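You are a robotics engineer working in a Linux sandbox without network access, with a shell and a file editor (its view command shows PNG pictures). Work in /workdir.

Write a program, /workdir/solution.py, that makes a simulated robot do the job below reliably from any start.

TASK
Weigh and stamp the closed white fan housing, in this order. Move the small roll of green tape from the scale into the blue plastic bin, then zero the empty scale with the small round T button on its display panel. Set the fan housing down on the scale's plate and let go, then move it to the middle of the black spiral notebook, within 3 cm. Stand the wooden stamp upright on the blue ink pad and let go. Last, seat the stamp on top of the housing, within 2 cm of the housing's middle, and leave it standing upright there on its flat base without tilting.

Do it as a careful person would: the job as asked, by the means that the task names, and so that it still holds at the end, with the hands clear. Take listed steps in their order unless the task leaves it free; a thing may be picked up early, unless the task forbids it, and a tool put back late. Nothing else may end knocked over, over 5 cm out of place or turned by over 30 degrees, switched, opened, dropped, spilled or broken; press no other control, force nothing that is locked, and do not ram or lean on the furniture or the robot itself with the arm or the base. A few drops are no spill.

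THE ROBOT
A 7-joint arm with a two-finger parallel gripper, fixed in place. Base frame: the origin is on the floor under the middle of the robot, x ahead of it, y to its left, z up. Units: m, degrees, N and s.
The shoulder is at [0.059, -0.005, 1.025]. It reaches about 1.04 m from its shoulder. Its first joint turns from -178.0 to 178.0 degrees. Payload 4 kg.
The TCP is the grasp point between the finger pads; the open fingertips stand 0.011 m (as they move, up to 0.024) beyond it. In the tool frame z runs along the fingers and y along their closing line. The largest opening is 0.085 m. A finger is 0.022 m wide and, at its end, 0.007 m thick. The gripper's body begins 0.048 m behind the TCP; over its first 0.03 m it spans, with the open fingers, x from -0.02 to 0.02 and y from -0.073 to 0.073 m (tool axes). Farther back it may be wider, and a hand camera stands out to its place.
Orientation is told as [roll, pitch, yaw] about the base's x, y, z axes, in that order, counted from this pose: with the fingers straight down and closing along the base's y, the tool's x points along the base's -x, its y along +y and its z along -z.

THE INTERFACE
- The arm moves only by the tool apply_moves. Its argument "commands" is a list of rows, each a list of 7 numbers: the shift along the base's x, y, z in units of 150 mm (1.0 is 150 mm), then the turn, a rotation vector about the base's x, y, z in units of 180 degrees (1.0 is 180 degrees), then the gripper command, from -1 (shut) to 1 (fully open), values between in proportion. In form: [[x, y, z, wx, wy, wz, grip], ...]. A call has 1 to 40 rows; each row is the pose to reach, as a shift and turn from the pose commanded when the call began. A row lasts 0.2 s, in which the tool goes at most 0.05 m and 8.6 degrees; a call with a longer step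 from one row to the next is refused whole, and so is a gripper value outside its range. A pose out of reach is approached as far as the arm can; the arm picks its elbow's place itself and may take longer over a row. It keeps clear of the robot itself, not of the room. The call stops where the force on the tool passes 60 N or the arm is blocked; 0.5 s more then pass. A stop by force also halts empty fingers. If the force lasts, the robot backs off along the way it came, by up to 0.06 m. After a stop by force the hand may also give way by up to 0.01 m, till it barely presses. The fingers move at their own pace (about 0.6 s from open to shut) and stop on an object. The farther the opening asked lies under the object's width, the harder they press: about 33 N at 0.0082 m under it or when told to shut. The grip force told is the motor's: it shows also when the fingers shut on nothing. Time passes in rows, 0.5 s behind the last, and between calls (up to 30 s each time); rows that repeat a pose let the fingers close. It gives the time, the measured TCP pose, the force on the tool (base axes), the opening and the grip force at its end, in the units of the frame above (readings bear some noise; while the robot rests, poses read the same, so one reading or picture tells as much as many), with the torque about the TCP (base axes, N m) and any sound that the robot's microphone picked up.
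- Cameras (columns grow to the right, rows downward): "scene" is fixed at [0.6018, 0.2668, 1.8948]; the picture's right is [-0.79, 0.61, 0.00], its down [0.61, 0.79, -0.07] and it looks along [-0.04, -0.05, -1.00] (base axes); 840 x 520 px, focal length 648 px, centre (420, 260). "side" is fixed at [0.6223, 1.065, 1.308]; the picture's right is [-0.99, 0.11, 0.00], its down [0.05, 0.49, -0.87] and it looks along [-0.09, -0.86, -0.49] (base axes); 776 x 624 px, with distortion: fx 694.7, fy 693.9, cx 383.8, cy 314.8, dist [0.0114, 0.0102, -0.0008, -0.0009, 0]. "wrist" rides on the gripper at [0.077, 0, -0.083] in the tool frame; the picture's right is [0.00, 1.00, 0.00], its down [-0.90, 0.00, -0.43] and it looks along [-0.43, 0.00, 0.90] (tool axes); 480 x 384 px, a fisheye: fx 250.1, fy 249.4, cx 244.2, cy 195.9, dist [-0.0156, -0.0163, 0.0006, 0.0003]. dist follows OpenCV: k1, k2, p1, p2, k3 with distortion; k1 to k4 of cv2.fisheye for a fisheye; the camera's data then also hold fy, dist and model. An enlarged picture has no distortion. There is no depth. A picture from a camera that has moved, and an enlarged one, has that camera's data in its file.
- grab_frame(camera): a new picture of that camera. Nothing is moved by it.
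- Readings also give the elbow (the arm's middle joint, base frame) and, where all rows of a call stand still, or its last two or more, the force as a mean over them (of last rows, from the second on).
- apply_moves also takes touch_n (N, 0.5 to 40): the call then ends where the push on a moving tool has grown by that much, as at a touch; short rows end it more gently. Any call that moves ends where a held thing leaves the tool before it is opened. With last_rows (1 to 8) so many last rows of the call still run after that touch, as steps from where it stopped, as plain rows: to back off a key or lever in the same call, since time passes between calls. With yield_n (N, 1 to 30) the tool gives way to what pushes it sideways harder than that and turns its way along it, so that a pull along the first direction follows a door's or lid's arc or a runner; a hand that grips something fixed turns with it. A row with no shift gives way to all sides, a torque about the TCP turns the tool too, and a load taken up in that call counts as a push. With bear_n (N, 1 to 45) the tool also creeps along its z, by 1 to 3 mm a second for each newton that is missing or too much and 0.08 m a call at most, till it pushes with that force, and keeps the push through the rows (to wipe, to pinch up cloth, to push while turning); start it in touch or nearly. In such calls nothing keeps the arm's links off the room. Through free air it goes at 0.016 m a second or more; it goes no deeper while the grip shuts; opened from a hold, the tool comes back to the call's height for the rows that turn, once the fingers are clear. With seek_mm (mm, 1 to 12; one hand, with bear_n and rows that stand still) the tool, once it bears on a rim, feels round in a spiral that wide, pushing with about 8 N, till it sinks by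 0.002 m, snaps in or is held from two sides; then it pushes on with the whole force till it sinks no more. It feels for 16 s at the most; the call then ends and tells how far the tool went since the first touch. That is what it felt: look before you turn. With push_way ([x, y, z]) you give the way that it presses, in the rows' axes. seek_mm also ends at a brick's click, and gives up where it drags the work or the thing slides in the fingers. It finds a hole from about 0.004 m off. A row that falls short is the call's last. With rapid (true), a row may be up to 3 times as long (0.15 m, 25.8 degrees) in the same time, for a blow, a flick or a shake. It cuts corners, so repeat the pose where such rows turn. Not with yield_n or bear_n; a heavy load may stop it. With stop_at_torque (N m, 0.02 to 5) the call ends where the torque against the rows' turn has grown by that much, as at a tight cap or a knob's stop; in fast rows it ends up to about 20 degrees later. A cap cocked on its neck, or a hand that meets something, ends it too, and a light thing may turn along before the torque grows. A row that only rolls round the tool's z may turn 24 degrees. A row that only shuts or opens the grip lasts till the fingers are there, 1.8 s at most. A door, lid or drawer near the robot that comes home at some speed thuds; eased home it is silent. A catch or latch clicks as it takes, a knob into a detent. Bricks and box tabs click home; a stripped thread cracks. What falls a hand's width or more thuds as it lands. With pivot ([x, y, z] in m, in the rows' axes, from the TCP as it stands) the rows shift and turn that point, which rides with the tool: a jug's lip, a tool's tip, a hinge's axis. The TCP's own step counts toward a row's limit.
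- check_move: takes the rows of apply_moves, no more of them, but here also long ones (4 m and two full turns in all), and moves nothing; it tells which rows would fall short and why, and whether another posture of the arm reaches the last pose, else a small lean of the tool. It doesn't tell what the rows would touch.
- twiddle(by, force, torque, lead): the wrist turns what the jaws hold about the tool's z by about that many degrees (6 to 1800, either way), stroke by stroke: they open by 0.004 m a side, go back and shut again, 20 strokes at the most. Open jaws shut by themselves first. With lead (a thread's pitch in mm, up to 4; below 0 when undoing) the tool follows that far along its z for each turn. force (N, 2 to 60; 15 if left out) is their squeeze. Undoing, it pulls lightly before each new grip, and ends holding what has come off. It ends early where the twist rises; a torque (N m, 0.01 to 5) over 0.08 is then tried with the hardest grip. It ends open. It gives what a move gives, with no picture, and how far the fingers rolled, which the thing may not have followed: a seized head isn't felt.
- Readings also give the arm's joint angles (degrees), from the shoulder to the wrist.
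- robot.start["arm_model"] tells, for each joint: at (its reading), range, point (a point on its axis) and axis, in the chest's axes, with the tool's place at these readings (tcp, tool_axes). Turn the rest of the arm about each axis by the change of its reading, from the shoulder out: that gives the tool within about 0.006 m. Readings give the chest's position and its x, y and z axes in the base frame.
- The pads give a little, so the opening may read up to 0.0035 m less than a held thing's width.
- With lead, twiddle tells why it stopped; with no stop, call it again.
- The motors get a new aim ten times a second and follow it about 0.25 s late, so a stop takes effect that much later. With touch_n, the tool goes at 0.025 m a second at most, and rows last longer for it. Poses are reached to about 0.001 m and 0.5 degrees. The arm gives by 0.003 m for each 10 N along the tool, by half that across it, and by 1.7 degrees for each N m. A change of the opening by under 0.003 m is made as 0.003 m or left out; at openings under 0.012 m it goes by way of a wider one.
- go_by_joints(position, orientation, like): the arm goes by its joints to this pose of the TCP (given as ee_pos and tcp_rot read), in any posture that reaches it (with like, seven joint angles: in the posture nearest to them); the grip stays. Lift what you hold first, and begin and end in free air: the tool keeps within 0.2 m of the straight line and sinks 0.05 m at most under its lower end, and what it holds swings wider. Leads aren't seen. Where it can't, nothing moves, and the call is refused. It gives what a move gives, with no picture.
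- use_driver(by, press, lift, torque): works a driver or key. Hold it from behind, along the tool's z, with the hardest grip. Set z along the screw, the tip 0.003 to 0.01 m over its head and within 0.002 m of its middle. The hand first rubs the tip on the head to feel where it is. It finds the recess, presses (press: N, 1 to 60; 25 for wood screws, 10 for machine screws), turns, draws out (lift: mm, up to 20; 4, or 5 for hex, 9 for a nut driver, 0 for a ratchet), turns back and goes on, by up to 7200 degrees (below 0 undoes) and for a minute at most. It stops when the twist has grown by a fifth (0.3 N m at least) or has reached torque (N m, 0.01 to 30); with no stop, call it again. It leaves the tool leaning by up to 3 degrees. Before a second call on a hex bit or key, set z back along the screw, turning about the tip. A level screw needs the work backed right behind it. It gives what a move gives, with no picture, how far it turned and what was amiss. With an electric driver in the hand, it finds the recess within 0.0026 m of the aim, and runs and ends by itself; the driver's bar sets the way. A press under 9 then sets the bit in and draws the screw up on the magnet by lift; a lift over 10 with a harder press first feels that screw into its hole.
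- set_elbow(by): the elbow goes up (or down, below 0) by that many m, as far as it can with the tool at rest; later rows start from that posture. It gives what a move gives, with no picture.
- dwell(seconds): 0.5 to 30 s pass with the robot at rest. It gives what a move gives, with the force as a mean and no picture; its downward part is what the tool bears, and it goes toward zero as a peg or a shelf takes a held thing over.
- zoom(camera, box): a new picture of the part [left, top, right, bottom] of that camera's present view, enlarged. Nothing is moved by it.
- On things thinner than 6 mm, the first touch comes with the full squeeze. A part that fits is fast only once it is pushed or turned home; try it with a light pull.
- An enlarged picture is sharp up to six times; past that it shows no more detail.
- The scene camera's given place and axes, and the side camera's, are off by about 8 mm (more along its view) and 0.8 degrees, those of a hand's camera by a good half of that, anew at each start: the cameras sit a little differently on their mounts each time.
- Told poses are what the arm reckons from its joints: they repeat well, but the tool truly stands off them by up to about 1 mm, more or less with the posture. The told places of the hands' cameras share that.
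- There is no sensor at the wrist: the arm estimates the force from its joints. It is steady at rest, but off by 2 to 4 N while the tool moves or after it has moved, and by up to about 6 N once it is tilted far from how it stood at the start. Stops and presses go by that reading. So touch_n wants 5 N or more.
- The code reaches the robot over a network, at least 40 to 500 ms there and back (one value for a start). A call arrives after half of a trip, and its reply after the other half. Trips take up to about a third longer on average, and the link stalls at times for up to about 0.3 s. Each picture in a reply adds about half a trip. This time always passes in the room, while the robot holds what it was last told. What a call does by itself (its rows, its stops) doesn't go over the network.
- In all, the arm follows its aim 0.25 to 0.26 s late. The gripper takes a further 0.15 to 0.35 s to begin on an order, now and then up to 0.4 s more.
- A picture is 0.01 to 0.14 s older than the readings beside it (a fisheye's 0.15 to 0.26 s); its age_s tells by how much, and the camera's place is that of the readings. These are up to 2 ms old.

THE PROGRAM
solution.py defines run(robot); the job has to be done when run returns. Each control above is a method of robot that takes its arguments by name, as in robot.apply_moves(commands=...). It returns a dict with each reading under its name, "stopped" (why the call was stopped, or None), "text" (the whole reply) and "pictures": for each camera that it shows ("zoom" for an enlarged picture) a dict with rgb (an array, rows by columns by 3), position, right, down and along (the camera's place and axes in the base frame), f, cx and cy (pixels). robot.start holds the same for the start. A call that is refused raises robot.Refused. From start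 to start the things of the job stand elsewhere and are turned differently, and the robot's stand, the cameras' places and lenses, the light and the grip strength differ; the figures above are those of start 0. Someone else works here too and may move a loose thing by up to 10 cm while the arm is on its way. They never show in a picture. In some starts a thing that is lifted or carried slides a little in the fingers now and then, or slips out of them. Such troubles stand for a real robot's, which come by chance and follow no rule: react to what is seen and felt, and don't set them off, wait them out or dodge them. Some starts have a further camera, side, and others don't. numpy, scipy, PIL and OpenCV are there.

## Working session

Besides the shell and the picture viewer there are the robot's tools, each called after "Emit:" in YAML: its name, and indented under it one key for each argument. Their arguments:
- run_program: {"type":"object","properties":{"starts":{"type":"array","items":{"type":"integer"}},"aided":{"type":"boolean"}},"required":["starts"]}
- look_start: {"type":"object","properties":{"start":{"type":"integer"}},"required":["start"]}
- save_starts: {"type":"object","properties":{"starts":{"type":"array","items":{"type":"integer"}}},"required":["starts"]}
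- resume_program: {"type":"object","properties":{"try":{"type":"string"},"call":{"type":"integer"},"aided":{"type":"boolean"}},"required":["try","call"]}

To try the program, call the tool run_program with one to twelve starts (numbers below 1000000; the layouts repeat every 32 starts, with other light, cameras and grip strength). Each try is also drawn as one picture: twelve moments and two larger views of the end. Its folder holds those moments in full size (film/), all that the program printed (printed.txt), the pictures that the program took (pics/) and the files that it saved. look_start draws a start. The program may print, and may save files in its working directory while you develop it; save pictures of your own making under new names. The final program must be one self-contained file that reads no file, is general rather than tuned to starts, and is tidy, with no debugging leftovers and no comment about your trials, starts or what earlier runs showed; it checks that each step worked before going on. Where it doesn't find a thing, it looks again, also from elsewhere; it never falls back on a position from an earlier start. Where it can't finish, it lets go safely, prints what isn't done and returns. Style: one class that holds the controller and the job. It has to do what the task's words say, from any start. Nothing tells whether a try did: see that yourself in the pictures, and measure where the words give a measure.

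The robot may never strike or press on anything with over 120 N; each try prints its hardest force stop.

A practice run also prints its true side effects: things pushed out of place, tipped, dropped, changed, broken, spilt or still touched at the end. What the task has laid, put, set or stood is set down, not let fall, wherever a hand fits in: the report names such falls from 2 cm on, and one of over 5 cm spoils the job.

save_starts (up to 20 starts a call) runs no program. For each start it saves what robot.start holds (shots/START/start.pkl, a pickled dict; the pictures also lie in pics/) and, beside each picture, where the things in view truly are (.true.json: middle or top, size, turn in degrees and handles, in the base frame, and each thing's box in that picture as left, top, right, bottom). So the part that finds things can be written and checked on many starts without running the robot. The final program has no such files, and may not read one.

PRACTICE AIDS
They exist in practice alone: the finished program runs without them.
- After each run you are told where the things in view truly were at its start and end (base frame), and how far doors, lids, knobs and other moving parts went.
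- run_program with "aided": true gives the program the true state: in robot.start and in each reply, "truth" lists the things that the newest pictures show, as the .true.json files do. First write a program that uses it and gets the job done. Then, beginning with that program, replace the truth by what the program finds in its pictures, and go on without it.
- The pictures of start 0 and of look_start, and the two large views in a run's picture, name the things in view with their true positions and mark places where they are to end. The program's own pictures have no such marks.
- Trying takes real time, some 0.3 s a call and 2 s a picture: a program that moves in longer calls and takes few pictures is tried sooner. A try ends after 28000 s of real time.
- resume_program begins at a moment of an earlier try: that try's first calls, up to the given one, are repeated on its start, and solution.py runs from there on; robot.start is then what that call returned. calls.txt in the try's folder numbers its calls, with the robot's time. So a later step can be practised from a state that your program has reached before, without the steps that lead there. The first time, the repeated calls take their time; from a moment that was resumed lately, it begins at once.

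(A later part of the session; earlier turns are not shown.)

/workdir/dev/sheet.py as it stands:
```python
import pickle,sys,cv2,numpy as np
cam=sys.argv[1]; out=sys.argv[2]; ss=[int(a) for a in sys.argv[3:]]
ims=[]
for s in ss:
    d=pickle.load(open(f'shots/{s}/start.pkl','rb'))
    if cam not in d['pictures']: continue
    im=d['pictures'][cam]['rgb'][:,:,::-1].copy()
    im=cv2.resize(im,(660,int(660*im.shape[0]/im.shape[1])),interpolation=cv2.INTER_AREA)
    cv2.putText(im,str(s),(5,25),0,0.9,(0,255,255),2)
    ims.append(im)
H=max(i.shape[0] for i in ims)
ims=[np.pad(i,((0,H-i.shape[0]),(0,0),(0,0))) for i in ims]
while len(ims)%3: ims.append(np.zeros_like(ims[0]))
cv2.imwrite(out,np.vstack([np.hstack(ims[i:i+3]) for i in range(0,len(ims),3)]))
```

View /workdir/dev/s1.png

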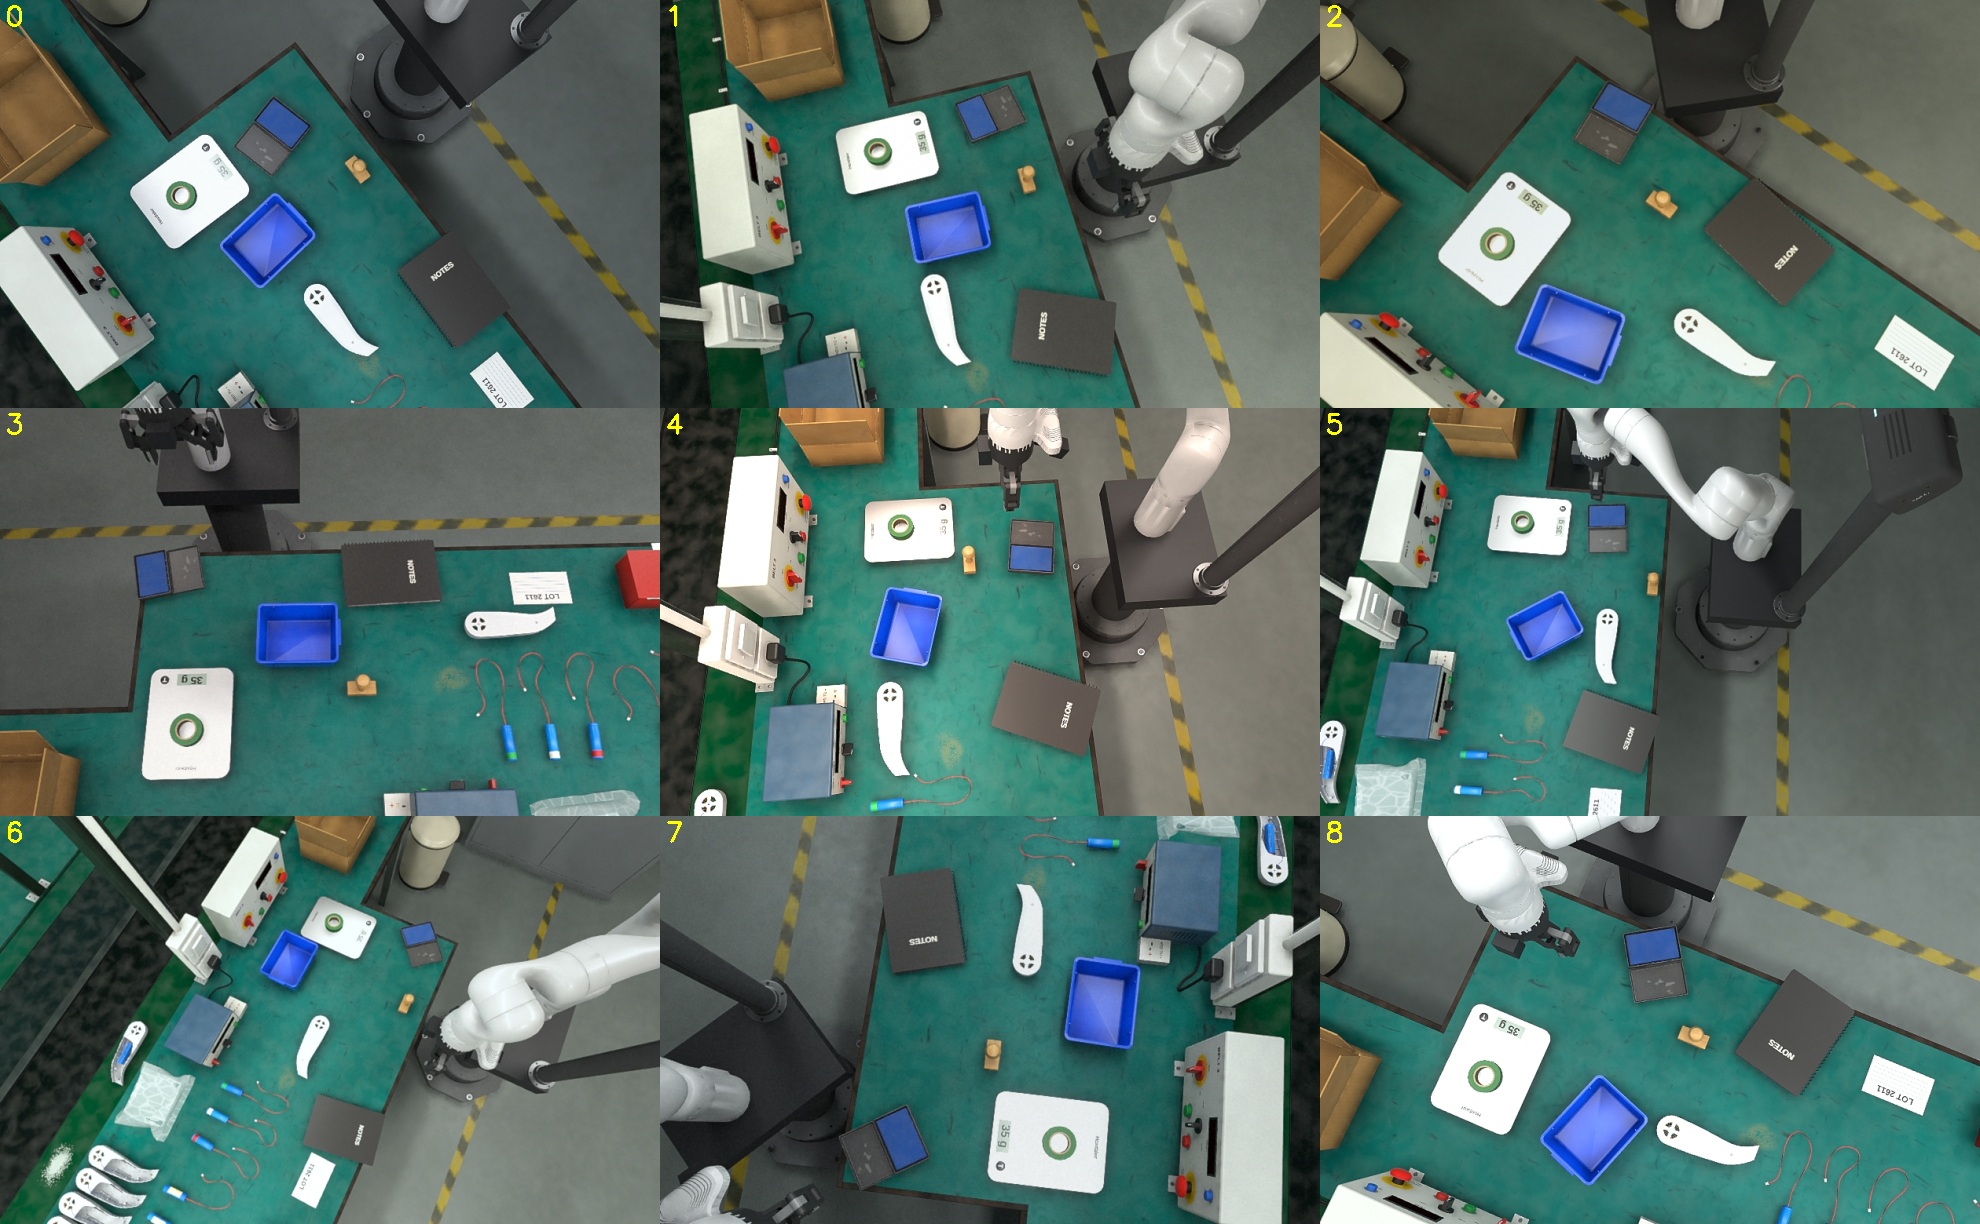

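View /workdir/dev/s2.png

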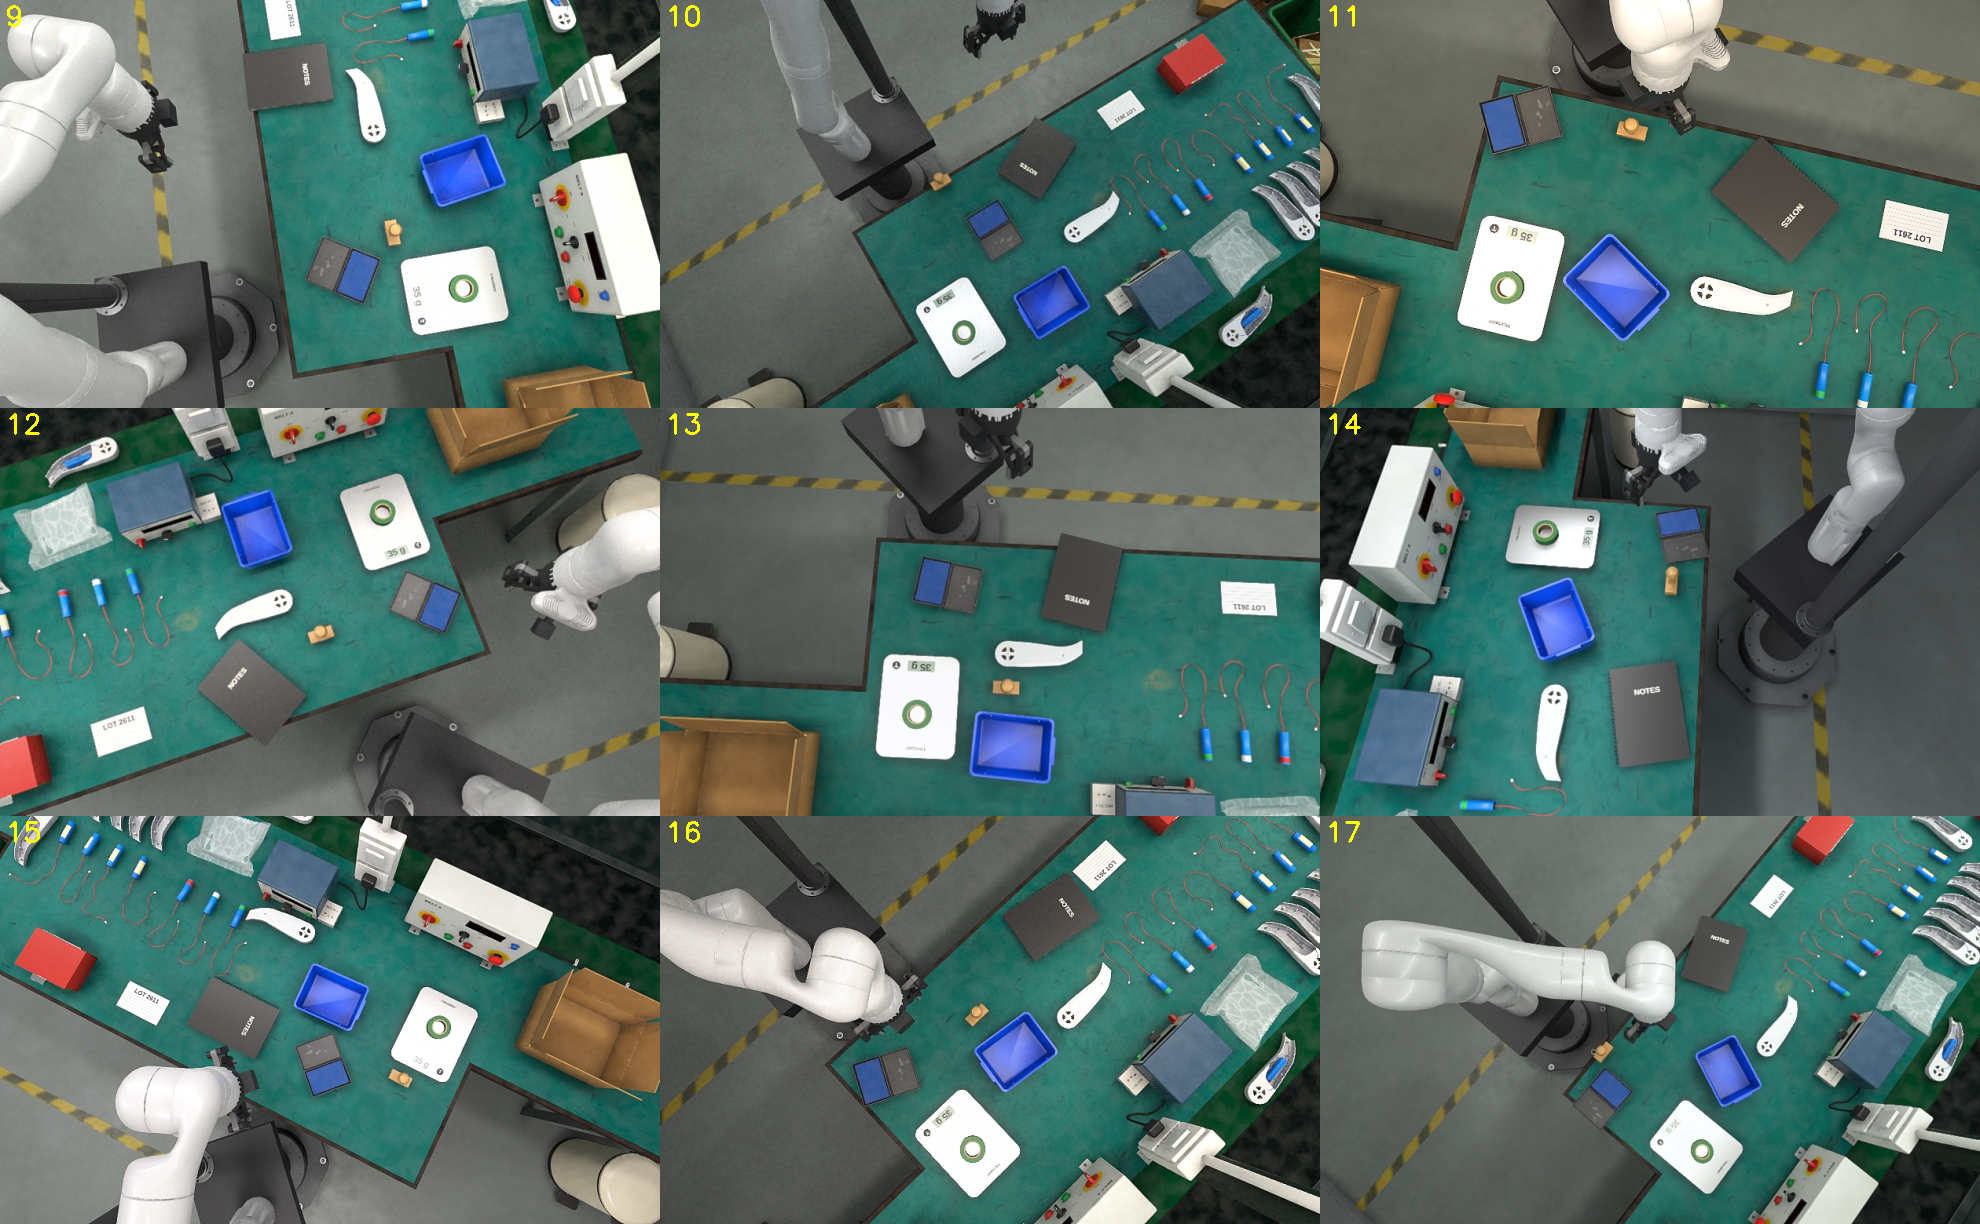

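```bash
cd /workdir && python3 dev/sheet.py scene dev/s1.png 18 19 20 21 22 23 24 25 26 27 28 29; python3 dev/sheet.py side dev/s2.png 1 2 3 4 5 6 7 8 15
```

```text
(no output)
```

View /workdir/dev/s1.png

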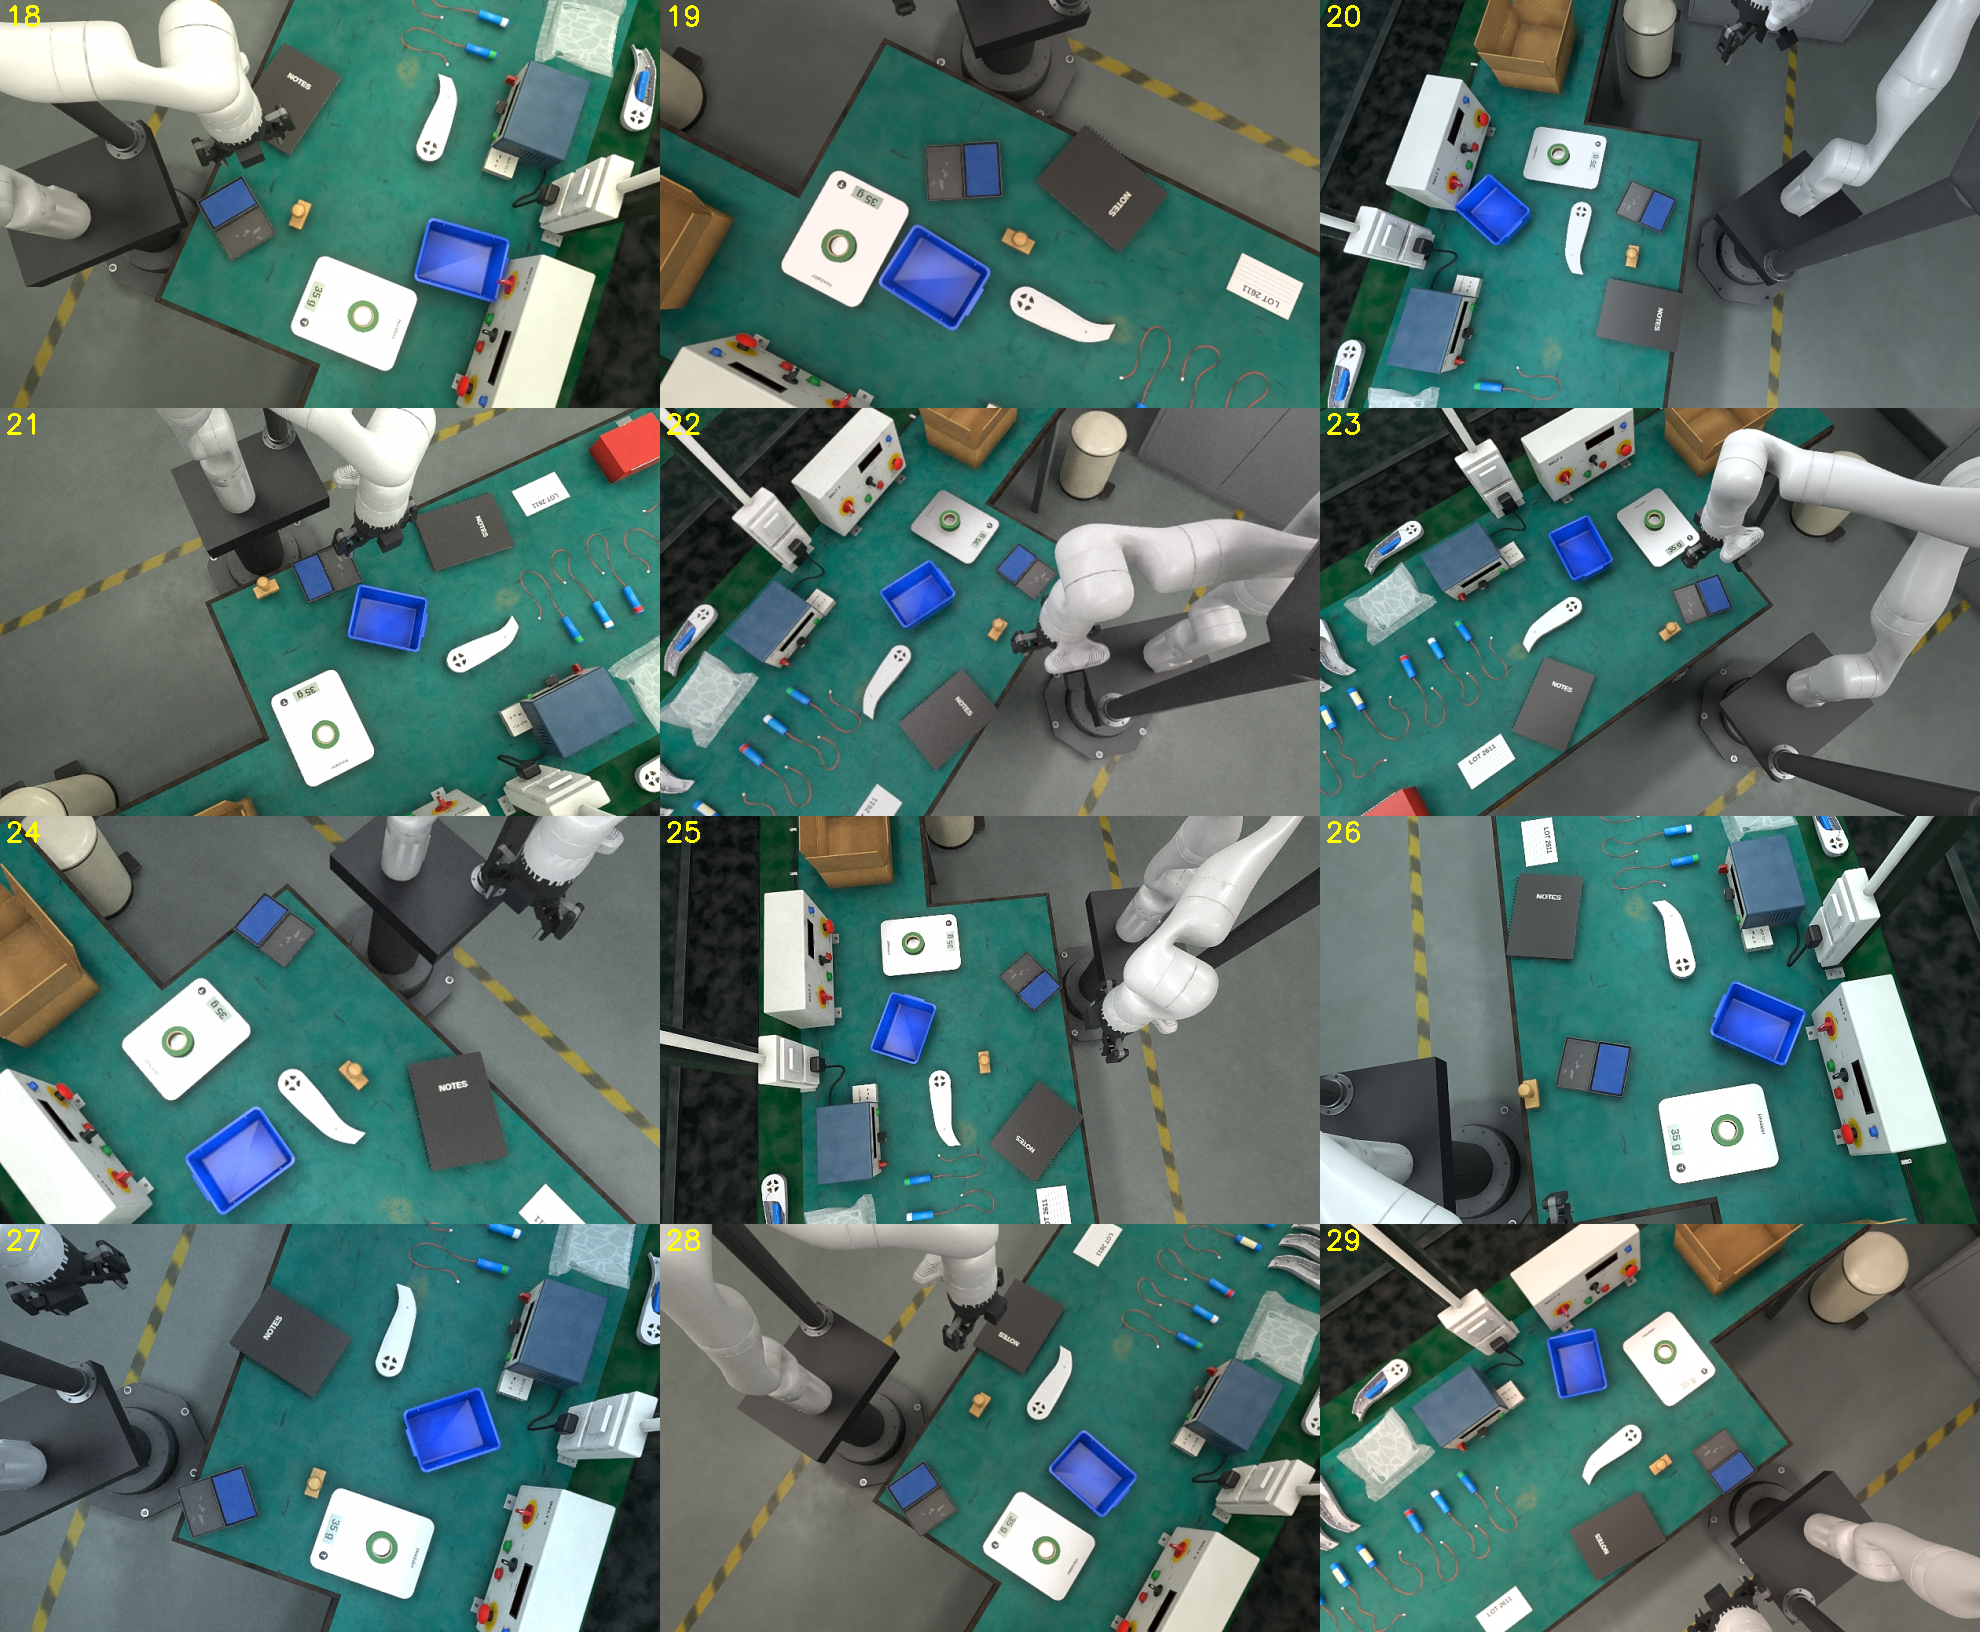

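View /workdir/dev/s2.png

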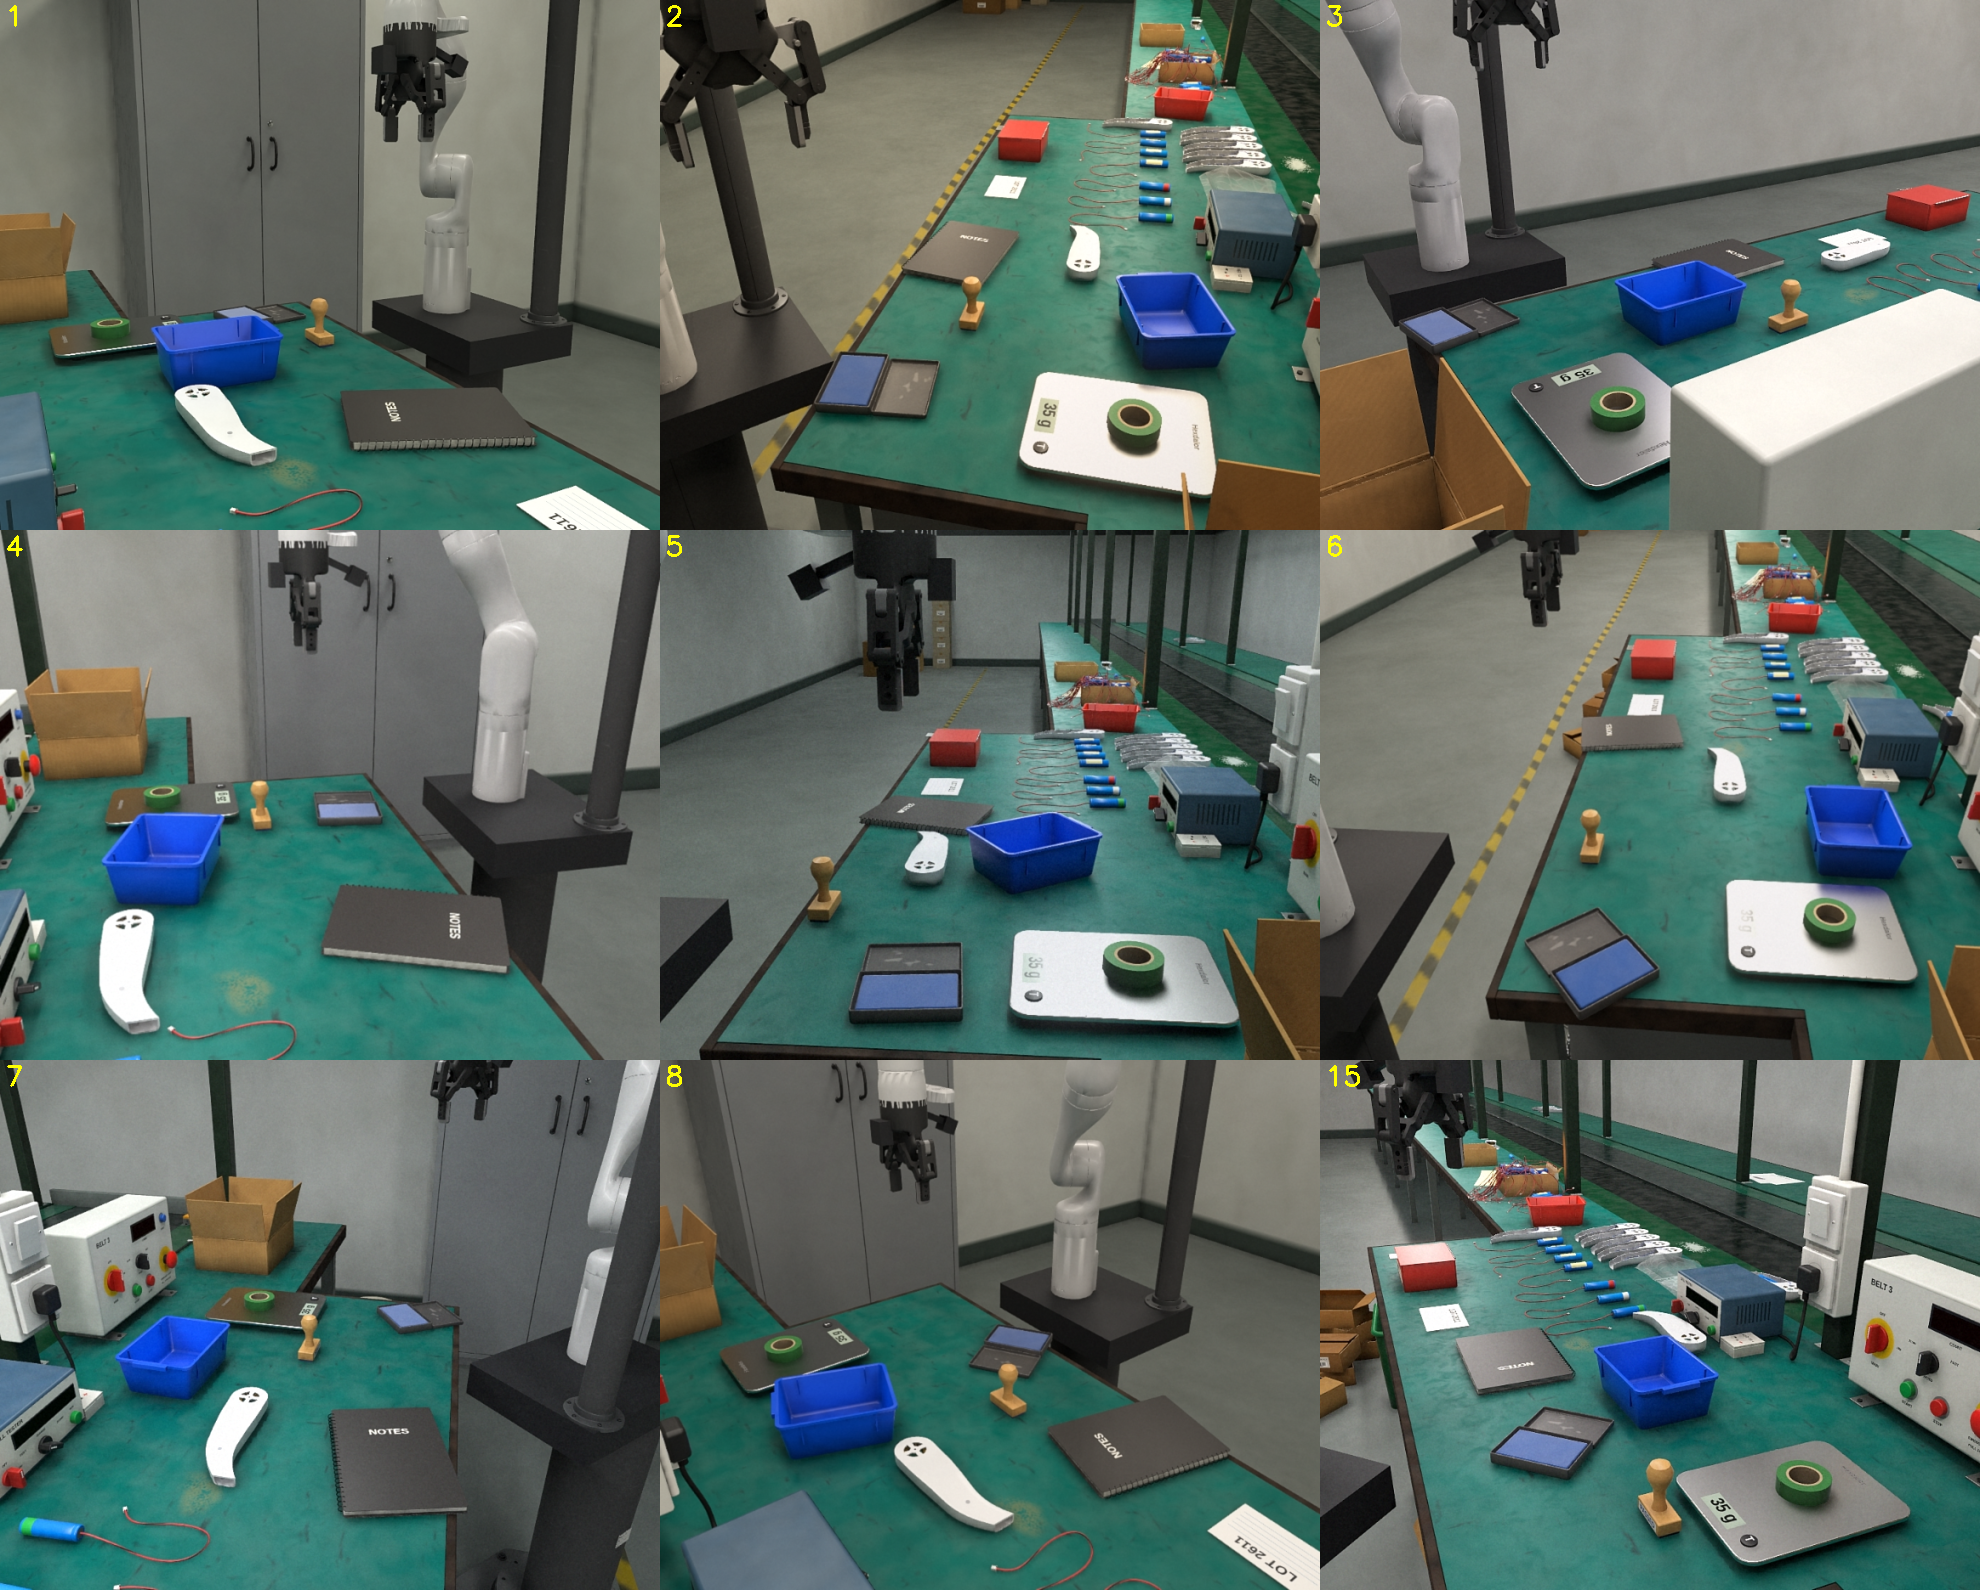

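```bash
cd /workdir && python3 - <<'E'
import json,glob
S={}
for f in glob.glob('shots/*/pics/*.true.json'):
    for t in json.load(open(f))['things']:
        S.setdefault(t['name']+('_top' if 'top' in t else ''),set()).add((str(t.get('size')),str(t.get('foot_top_z'))))
for k,v in S.items(): print(k,v)
E
cat > solution.py <<'E'
import numpy as np, pickle, time
from scipy.spatial.transform import Rotation as Rot
R0=np.diag([-1.,1,-1])
def rot(r): return Rot.from_euler('xyz',r,degrees=True).as_matrix()@R0
class J:
    def __init__(s,robot):
        s.r=robot; s.last=robot.start; s.p=np.array(s.last['ee_pos']); s.R=rot(s.last['tcp_rot']); s.g=1.; s.T={}; s.note(s.last)
    def note(s,o):
        s.last=o
        for t in o.get('truth',[]) if not isinstance(o.get('truth'),dict) else o['truth'].get('things',[]):
            s.T[t['name']+('_top' if 'top' in t else '')]=t
    def go(s,p,rpy,g=None,**k):
        g=s.g if g is None else g
        R=rot(rpy); d=np.array(p)-s.p; w=Rot.from_matrix(R@s.R.T).as_rotvec(degrees=True)
        n=int(max(2,np.ceil(np.linalg.norm(d)/0.04),np.ceil(np.linalg.norm(w)/8)))
        rows=[list(d*i/n/0.15)+list(w*i/n/180)+[g] for i in range(1,n+1)]
        t=time.time()
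        o=s.r.apply_moves(commands=rows,**k); s.note(o); s.p=np.array(p,float); s.R=R; s.g=g
        print('go',p,rpy,'->',o['ee_pos'],o['tcp_rot'],o['stopped'],list(o.get('pictures',{})),o['t'],o['contact_force'],o['joint angles'],round(time.time()-t,2))
        return o
def run(robot):
    j=J(robot); print(list(robot.start)); print(robot.start.get('truth'))
    T=j.T
    sc=robot.start['pictures']['scene']
    for n in ['closed fan housing','rubber stamp','bench scale tare button']:
        b=T[n]['box']
    def px(c,P):
        d=np.array(P)-c['position']; return c['cx']+c['f']*d@c['right']/(d@c['along']), c['cy']+c['f']*d@c['down']/(d@c['along'])
    for cam in ['scene','side']:
      for n in ['closed fan housing','rubber stamp']:
        u,v=px(robot.start['pictures'][cam],T[n]['centre'])
        o=robot.zoom(camera=cam,box=[int(u-70),int(v-70),int(u+70),int(v+70)])
        print(o['text'],{a:(b if a!='rgb' else b.shape) for a,b in o['pictures']['zoom'].items()})
    for n in ['insulating tape','closed fan housing','log book','rubber stamp','ink pad']:
        c=np.array(T[n]['centre'])
        o=j.go([c[0]-0.0,c[1],0.96],[0,0,0])
        print(o['text'])
        o=robot.grab_frame(camera='wrist'); print(o['text'],list(o))
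        o=robot.zoom(camera='wrist',box=[120,60,360,300]); print({a:(b if a!='rgb' else b.shape) for a,b in o['pictures']['zoom'].items()})
    print(robot.check_move(commands=[[4,0,0,0,0,0,1]]))
    print(robot.check_move(commands=[[0.5,0,0,0,0,0,1],[0.5,0,0,0,0,0.9,1]]))
    o=j.go(j.p,[0,0,0],g=-1); o=robot.dwell(seconds=1); print(o['text'])
    o=robot.grab_frame(camera='wrist')
E
```

```text
insulating tape {('[0.062, 0.062, 0.019]', '[0.778, 0.797]')}
parts bin {('[0.122, 0.166, 0.066]', '[0.76, 0.826]')}
bench scale tare button {('None', 'None')}
closed fan housing {('[0.195, 0.067, 0.025]', '[0.76, 0.785]')}
bench scale pan_top {('[0.146, 0.14]', 'None')}
log book {('[0.155, 0.21, 0.013]', '[0.76, 0.773]')}
rubber stamp {('[0.058, 0.03, 0.077]', '[0.76, 0.837]')}
ink pad_top {('[0.096, 0.058]', 'None')}
ink pad {('[0.11, 0.144, 0.016]', '[0.76, 0.776]')}
bench scale {('[0.17, 0.22, 0.018]', '[0.76, 0.778]')}
fan wheel {('None', 'None')}
packing carton front flap {('None', 'None')}
```

Emit:
run_program:
  starts: [0]
  aided: true

```text
start 0: the program crashed; ended at 0 s after 0 calls; force stops 0; side effects: none; picture: runs/003_start0/film.png
truly, at the start (base frame, m): insulating tape middle [0.798, 0.0, 0.787], turned -90.0 degrees; parts bin middle [0.701, 0.192, 0.793], turned 96.0 degrees; bench scale tare button middle [0.694, -0.055, 0.779], slid to -0.0 (shut 0.0, open 0.002); closed fan housing middle [0.694, 0.421, 0.773], turned -90.0 degrees; bench scale pan top [0.798, 0.0, 0.778], turned -90.0 degrees; log book middle [0.456, 0.521, 0.766], turned 179.0 degrees; rubber stamp middle [0.459, 0.186, 0.798], turned -90.0 degrees; ink pad top [0.528, 0.003, 0.774], turned -76.0 degrees; ink pad middle [0.563, 0.012, 0.768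], turned -76.0 degrees; packing carton front flap middle [0.833, -0.33, 0.896], turned to 105.0 degrees (shut 0.0, open 130.0)
truly, at the end (base frame, m): insulating tape middle [0.798, 0.0, 0.787], turned -90.0 degrees; parts bin middle [0.701, 0.192, 0.793], turned 96.0 degrees; bench scale tare button middle [0.694, -0.055, 0.779], slid to -0.0 (shut 0.0, open 0.002); closed fan housing middle [0.694, 0.421, 0.773], turned -90.0 degrees; bench scale pan top [0.798, 0.0, 0.778], turned -90.0 degrees; log book middle [0.456, 0.521, 0.766], turned 179.0 degrees; rubber stamp middle [0.459, 0.186, 0.798], turned -90.0 degrees; ink pad top [0.528, 0.003, 0.774], turned -76.0 degrees; ink pad middle [0.563, 0.012, 0.768], turned -76.0 degrees; packing carton front flap middle [0.833, -0.33, 0.896], turned to 105.0 degrees (shut 0.0, open 130.0)
truly, parts that move: bench scale tare button slides from 0 (shut) to 2 (open) mm: -0 at the start, -0 to -0 on the way, -0 at the end; packing carton front flap turns from 0 (shut) to 130 (open) degrees: 105 at the start, 105 to 105 on the way, 105 at the end
['stopped', 'text', 't', 'ee_pos', 'tcp_rot', 'contact_force', 'moment', 'width', 'gripper_force', 'joint angles', 'elbow', 'chest position', 'chest axes', 'truth', 'pictures', 'arm_model']
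[{'name': 'insulating tape', 'centre': [0.798, 0.0, 0.787], 'size': [0.062, 0.062, 0.019], 'yaw': -90.0, 'tilt': 0, 'foot_top_z': [0.778, 0.797]}, {'name': 'parts bin', 'centre': [0.701, 0.192, 0.793], 'size': [0.122, 0.166, 0.066], 'yaw': 96.0, 'tilt': 0, 'foot_top_z': [0.76, 0.826]}, {'name': 'bench scale tare button', 'centre': [0.694, -0.055, 0.779], 'handles': [[0.694, -0.055, 0.781]], 'moves': 'slides', 'axis': [0.0, 0.0, -1.0], 'now': -0.0, 'shut_open': [0.0, 0.002]}, {'name': 'closed fan housing', 'centre': [0.694, 0.421, 0.773], 'size': [0.195, 0.067, 0.025], 'yaw': -90.0, 'tilt': 0, 'foot_top_z': [0.76, 0.785]}, {'name': 'bench scale pan', 'top': [0.798, 0.0, 0.778], 'size': [0.146, 0.14], 'yaw': -90.0}, {'name': 'log book', 'centre': [0.456, 0.521, 0.766], 'size': [0.155, 0.21, 0.013], 'yaw': 179.0, 'tilt': 0, 'foot_top_z': [0.76, 0.773]}, {'name': 'rubber stamp', 'centre': [0.459, 0.186, 0.798], 'size': [0.058, 0.03, 0.077], 'yaw': -90.0, 'tilt': 0, 'foot_top_z': [0.76, 0.837]}, {'name': 'ink pad', 'top': [0.528, 0.003, 0.774], 'size': [0.096, 0.058], 'yaw': -76.0}, {'name': 'ink pad', 'centre': [0.563, 0.012, 0.768], 'size': [0.11, 0.144, 0.016], 'yaw': -76.0, 'tilt': 0, 'foot_top_z': [0.76, 0.776]}, {'name': 'packing carton front flap', 'centre': [0.833, -0.33, 0.896], 'handles': [[0.822, -0.33, 0.935]], 'moves': 'turns', 'axis': [0.0, -1.0, 0.0], 'pivot': [0.845, -0.33, 0.85], 'now': 105.0, 'shut_open': [0.0, 130.0]}]
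Traceback (most recent call last):
  File "solution.py", line 26, in run
    b=T[n]['box']
      ~~~~^^^^^^^
KeyError: 'box'
```

```bash
cd /workdir && python3 - <<'E'
s=open('solution.py').read()
s=s.replace("""    for n in ['closed fan housing','rubber stamp','bench scale tare button']:
        b=T[n]['box']
""","").replace("; print(list(robot.start)); print(robot.start.get('truth'))","").replace("        print(o['text'])\n        o=robot.grab","        o=robot.grab")
open('solution.py','w').write(s)
E
```

```text
(no output)
```

Emit:
run_program:
  starts: [0]
  aided: true

```text
start 0: the program ran to its end; ended at 21 s after 24 calls; force stops 0; side effects: none; picture: runs/004_start0/film.png
truly, at the start (base frame, m): insulating tape middle [0.798, 0.0, 0.787], turned -90.0 degrees; parts bin middle [0.701, 0.192, 0.793], turned 96.0 degrees; bench scale tare button middle [0.694, -0.055, 0.779], slid to -0.0 (shut 0.0, open 0.002); closed fan housing middle [0.694, 0.421, 0.773], turned -90.0 degrees; bench scale pan top [0.798, 0.0, 0.778], turned -90.0 degrees; log book middle [0.456, 0.521, 0.766], turned 179.0 degrees; rubber stamp middle [0.459, 0.186, 0.798], turned -90.0 degrees; ink pad top [0.528, 0.003, 0.774], turned -76.0 degrees; ink pad middle [0.563, 0.012, 0.768], turned -76.0 degrees; packing carton front flap middle [0.833, -0.33, 0.896], turned to 105.0 degrees (shut 0.0, open 130.0)
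truly, at the end (base frame, m): insulating tape middle [0.798, 0.0, 0.787], turned -90.0 degrees; parts bin middle [0.701, 0.192, 0.793], turned 96.0 degrees; bench scale tare button middle [0.694, -0.055, 0.779], slid to -0.0 (shut 0.0, open 0.002); closed fan housing middle [0.694, 0.421, 0.773], turned -90.0 degrees; bench scale pan top [0.798, 0.0, 0.778], turned -90.0 degrees; log book middle [0.456, 0.521, 0.766], turned 179.0 degrees; rubber stamp middle [0.459, 0.186, 0.798], turned -90.0 degrees; ink pad top [0.528, 0.003, 0.774], turned -76.0 degrees; packing carton front flap middle [0.833, -0.33, 0.896], turned to 105.0 degrees (shut 0.0, open 130.0); ink pad middle [0.563, 0.012, 0.768], turned -76.0 degrees; bench scale middle [0.78, 0.0, 0.769], turned -90.0 degrees; packing carton left flap middle [0.94, -0.202, 0.893], turned to 100.0 degrees (shut 0.0, open 130.0); packing carton middle [0.94, -0.33, 0.802], turned -90.0 degrees
truly, parts that move: bench scale tare button slides from 0 (shut) to 2 (open) mm: -0 at the start, -0 to -0 on the way, -0 at the end; packing carton front flap turns from 0 (shut) to 130 (open) degrees: 105 at the start, 105 to 105 on the way, 105 at the end; packing carton left flap turns from 0 (shut) to 130 (open) degrees: 100 at the start, 100 to 100 on the way, 100 at the end; reset button slides from 0 (shut) to 4 (open) mm: -0 at the start, -0 to -0 on the way, -0 at the end; emergency stop slides from 0 (shut) to 5 (open) mm: 0 at the start, 0 to 0 on the way, 0 at the end; speed dial turns from -50 (shut) to 50 (open) degrees: 0 at the start, 0 to 0 on the way, 0 at the end; stop button slides from 0 (shut) to 4 (open) mm: -0 at the start, -0 to -0 on the way, -0 at the end; fan wheel turns from 0 (shut) to 360 (open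) degrees: 0 at the start, 0 to 0 on the way, 0 at the end
ting tape', 'centre': [0.798, 0.0, 0.787], 'size': [0.062, 0.062, 0.019], 'yaw': -90.0, 'tilt': 0, 'foot_top_z': [0.778, 0.797]}, {'name': 'parts bin', 'centre': [0.701, 0.192, 0.793], 'size': [0.122, 0.166, 0.066], 'yaw': 96.0, 'tilt': 0, 'foot_top_z': [0.76, 0.826]}, {'name': 'bench scale tare button', 'centre': [0.694, -0.055, 0.779], 'handles': [[0.694, -0.055, 0.781]], 'moves': 'slides', 'axis': [0.0, 0.0, -1.0], 'now': -0.0, 'shut_open': [0.0, 0.002]}, {'name': 'closed fan housing', 'centre': [0.694, 0.421, 0.773], 'size': [0.195, 0.067, 0.025], 'yaw': -90.0, 'tilt': 0, 'foot_top_z': [0.76, 0.785]}, {'name': 'bench scale pan', 'top': [0.798, 0.0, 0.778], 'size': [0.146, 0.14], 'yaw': -90.0}, {'name': 'log book', 'centre': [0.456, 0.521, 0.766], 'size': [0.155, 0.21, 0.013], 'yaw': 179.0, 'tilt': 0, 'foot_top_z': [0.76, 0.773]}, {'name': 'rubber stamp', 'centre': [0.459, 0.186, 0.798], 'size': [0.058, 0.03, 0.077], 'yaw': -90.0, 'tilt': 0, 'foot_top_z': [0.76, 0.837]}, {'name': 'ink pad', 'top': [0.528, 0.003, 0.774], 'size': [0.096, 0.058], 'yaw': -76.0}, {'name': 'packing carton front flap', 'centre': [0.833, -0.33, 0.896], 'handles': [[0.822, -0.33, 0.935]], 'moves': 'turns', 'axis': [0.0, -1.0, 0.0], 'pivot': [0.845, -0.33, 0.85], 'now': 105.0, 'shut_open': [0.0, 130.0]}, {'name': 'ink pad', 'centre': [0.563, 0.012, 0.768], 'size': [0.11, 0.144, 0.016], 'yaw': -76.0, 'tilt': 0, 'foot_top_z': [0.76, 0.776]}, {'name': 'bench scale', 'centre': [0.78, 0.0, 0.769], 'size': [0.17, 0.22, 0.018], 'yaw': -90.0, 'tilt': 0, 'foot_top_z': [0.76, 0.778]}, {'name': 'packing carton left flap', 'centre': [0.94, -0.202, 0.893], 'handles': [[0.94, -0.195, 0.933]], 'moves': 'turns', 'axis': [-1.0, 0.0, 0.0], 'pivot': [0.94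, -0.21, 0.847], 'now': 100.0, 'shut_open': [0.0, 130.0]}, {'name': 'packing carton', 'centre': [0.94, -0.33, 0.802], 'size': [0.24, 0.19, 0.085], 'yaw': -90.0, 'tilt': 0, 'foot_top_z': [0.76, 0.845]}], 'pictures': {}}
go [0.563 0.012 0.96 ] [0, 0, 0] -> [0.5608, -0.2205, 0.9722] [0.0, -0.2, 1.0] None [] 19.0 [0.5, 0.6, 1.2] [10.7, 56.8, 86.3, 72.1, -57.3, 96.7, -116.7] 1.45
t: 20.6
ee_pos: [0.5608, -0.2205, 0.9722]
tcp_rot: [0.0, -0.2, 1.0]
contact_force: [0.5, 0.7, 1.1]
mean force: [0.52, 0.6, 1.14]
moment: [-0.07, 0.2, 0.06]
width: 0.0
gripper_force: 26.7
joint angles: [10.7, 56.8, 86.3, 72.1, -57.3, 96.7, -116.7]
elbow: [0.411, 0.055, 1.2502]
chest position: [-0.0, 0.0001, 1.0249]
chest axes: [[1.0, 0.0, 0.0], [0.0, 1.0, 0.0], [0.0, 0.0, 1.0]]
```

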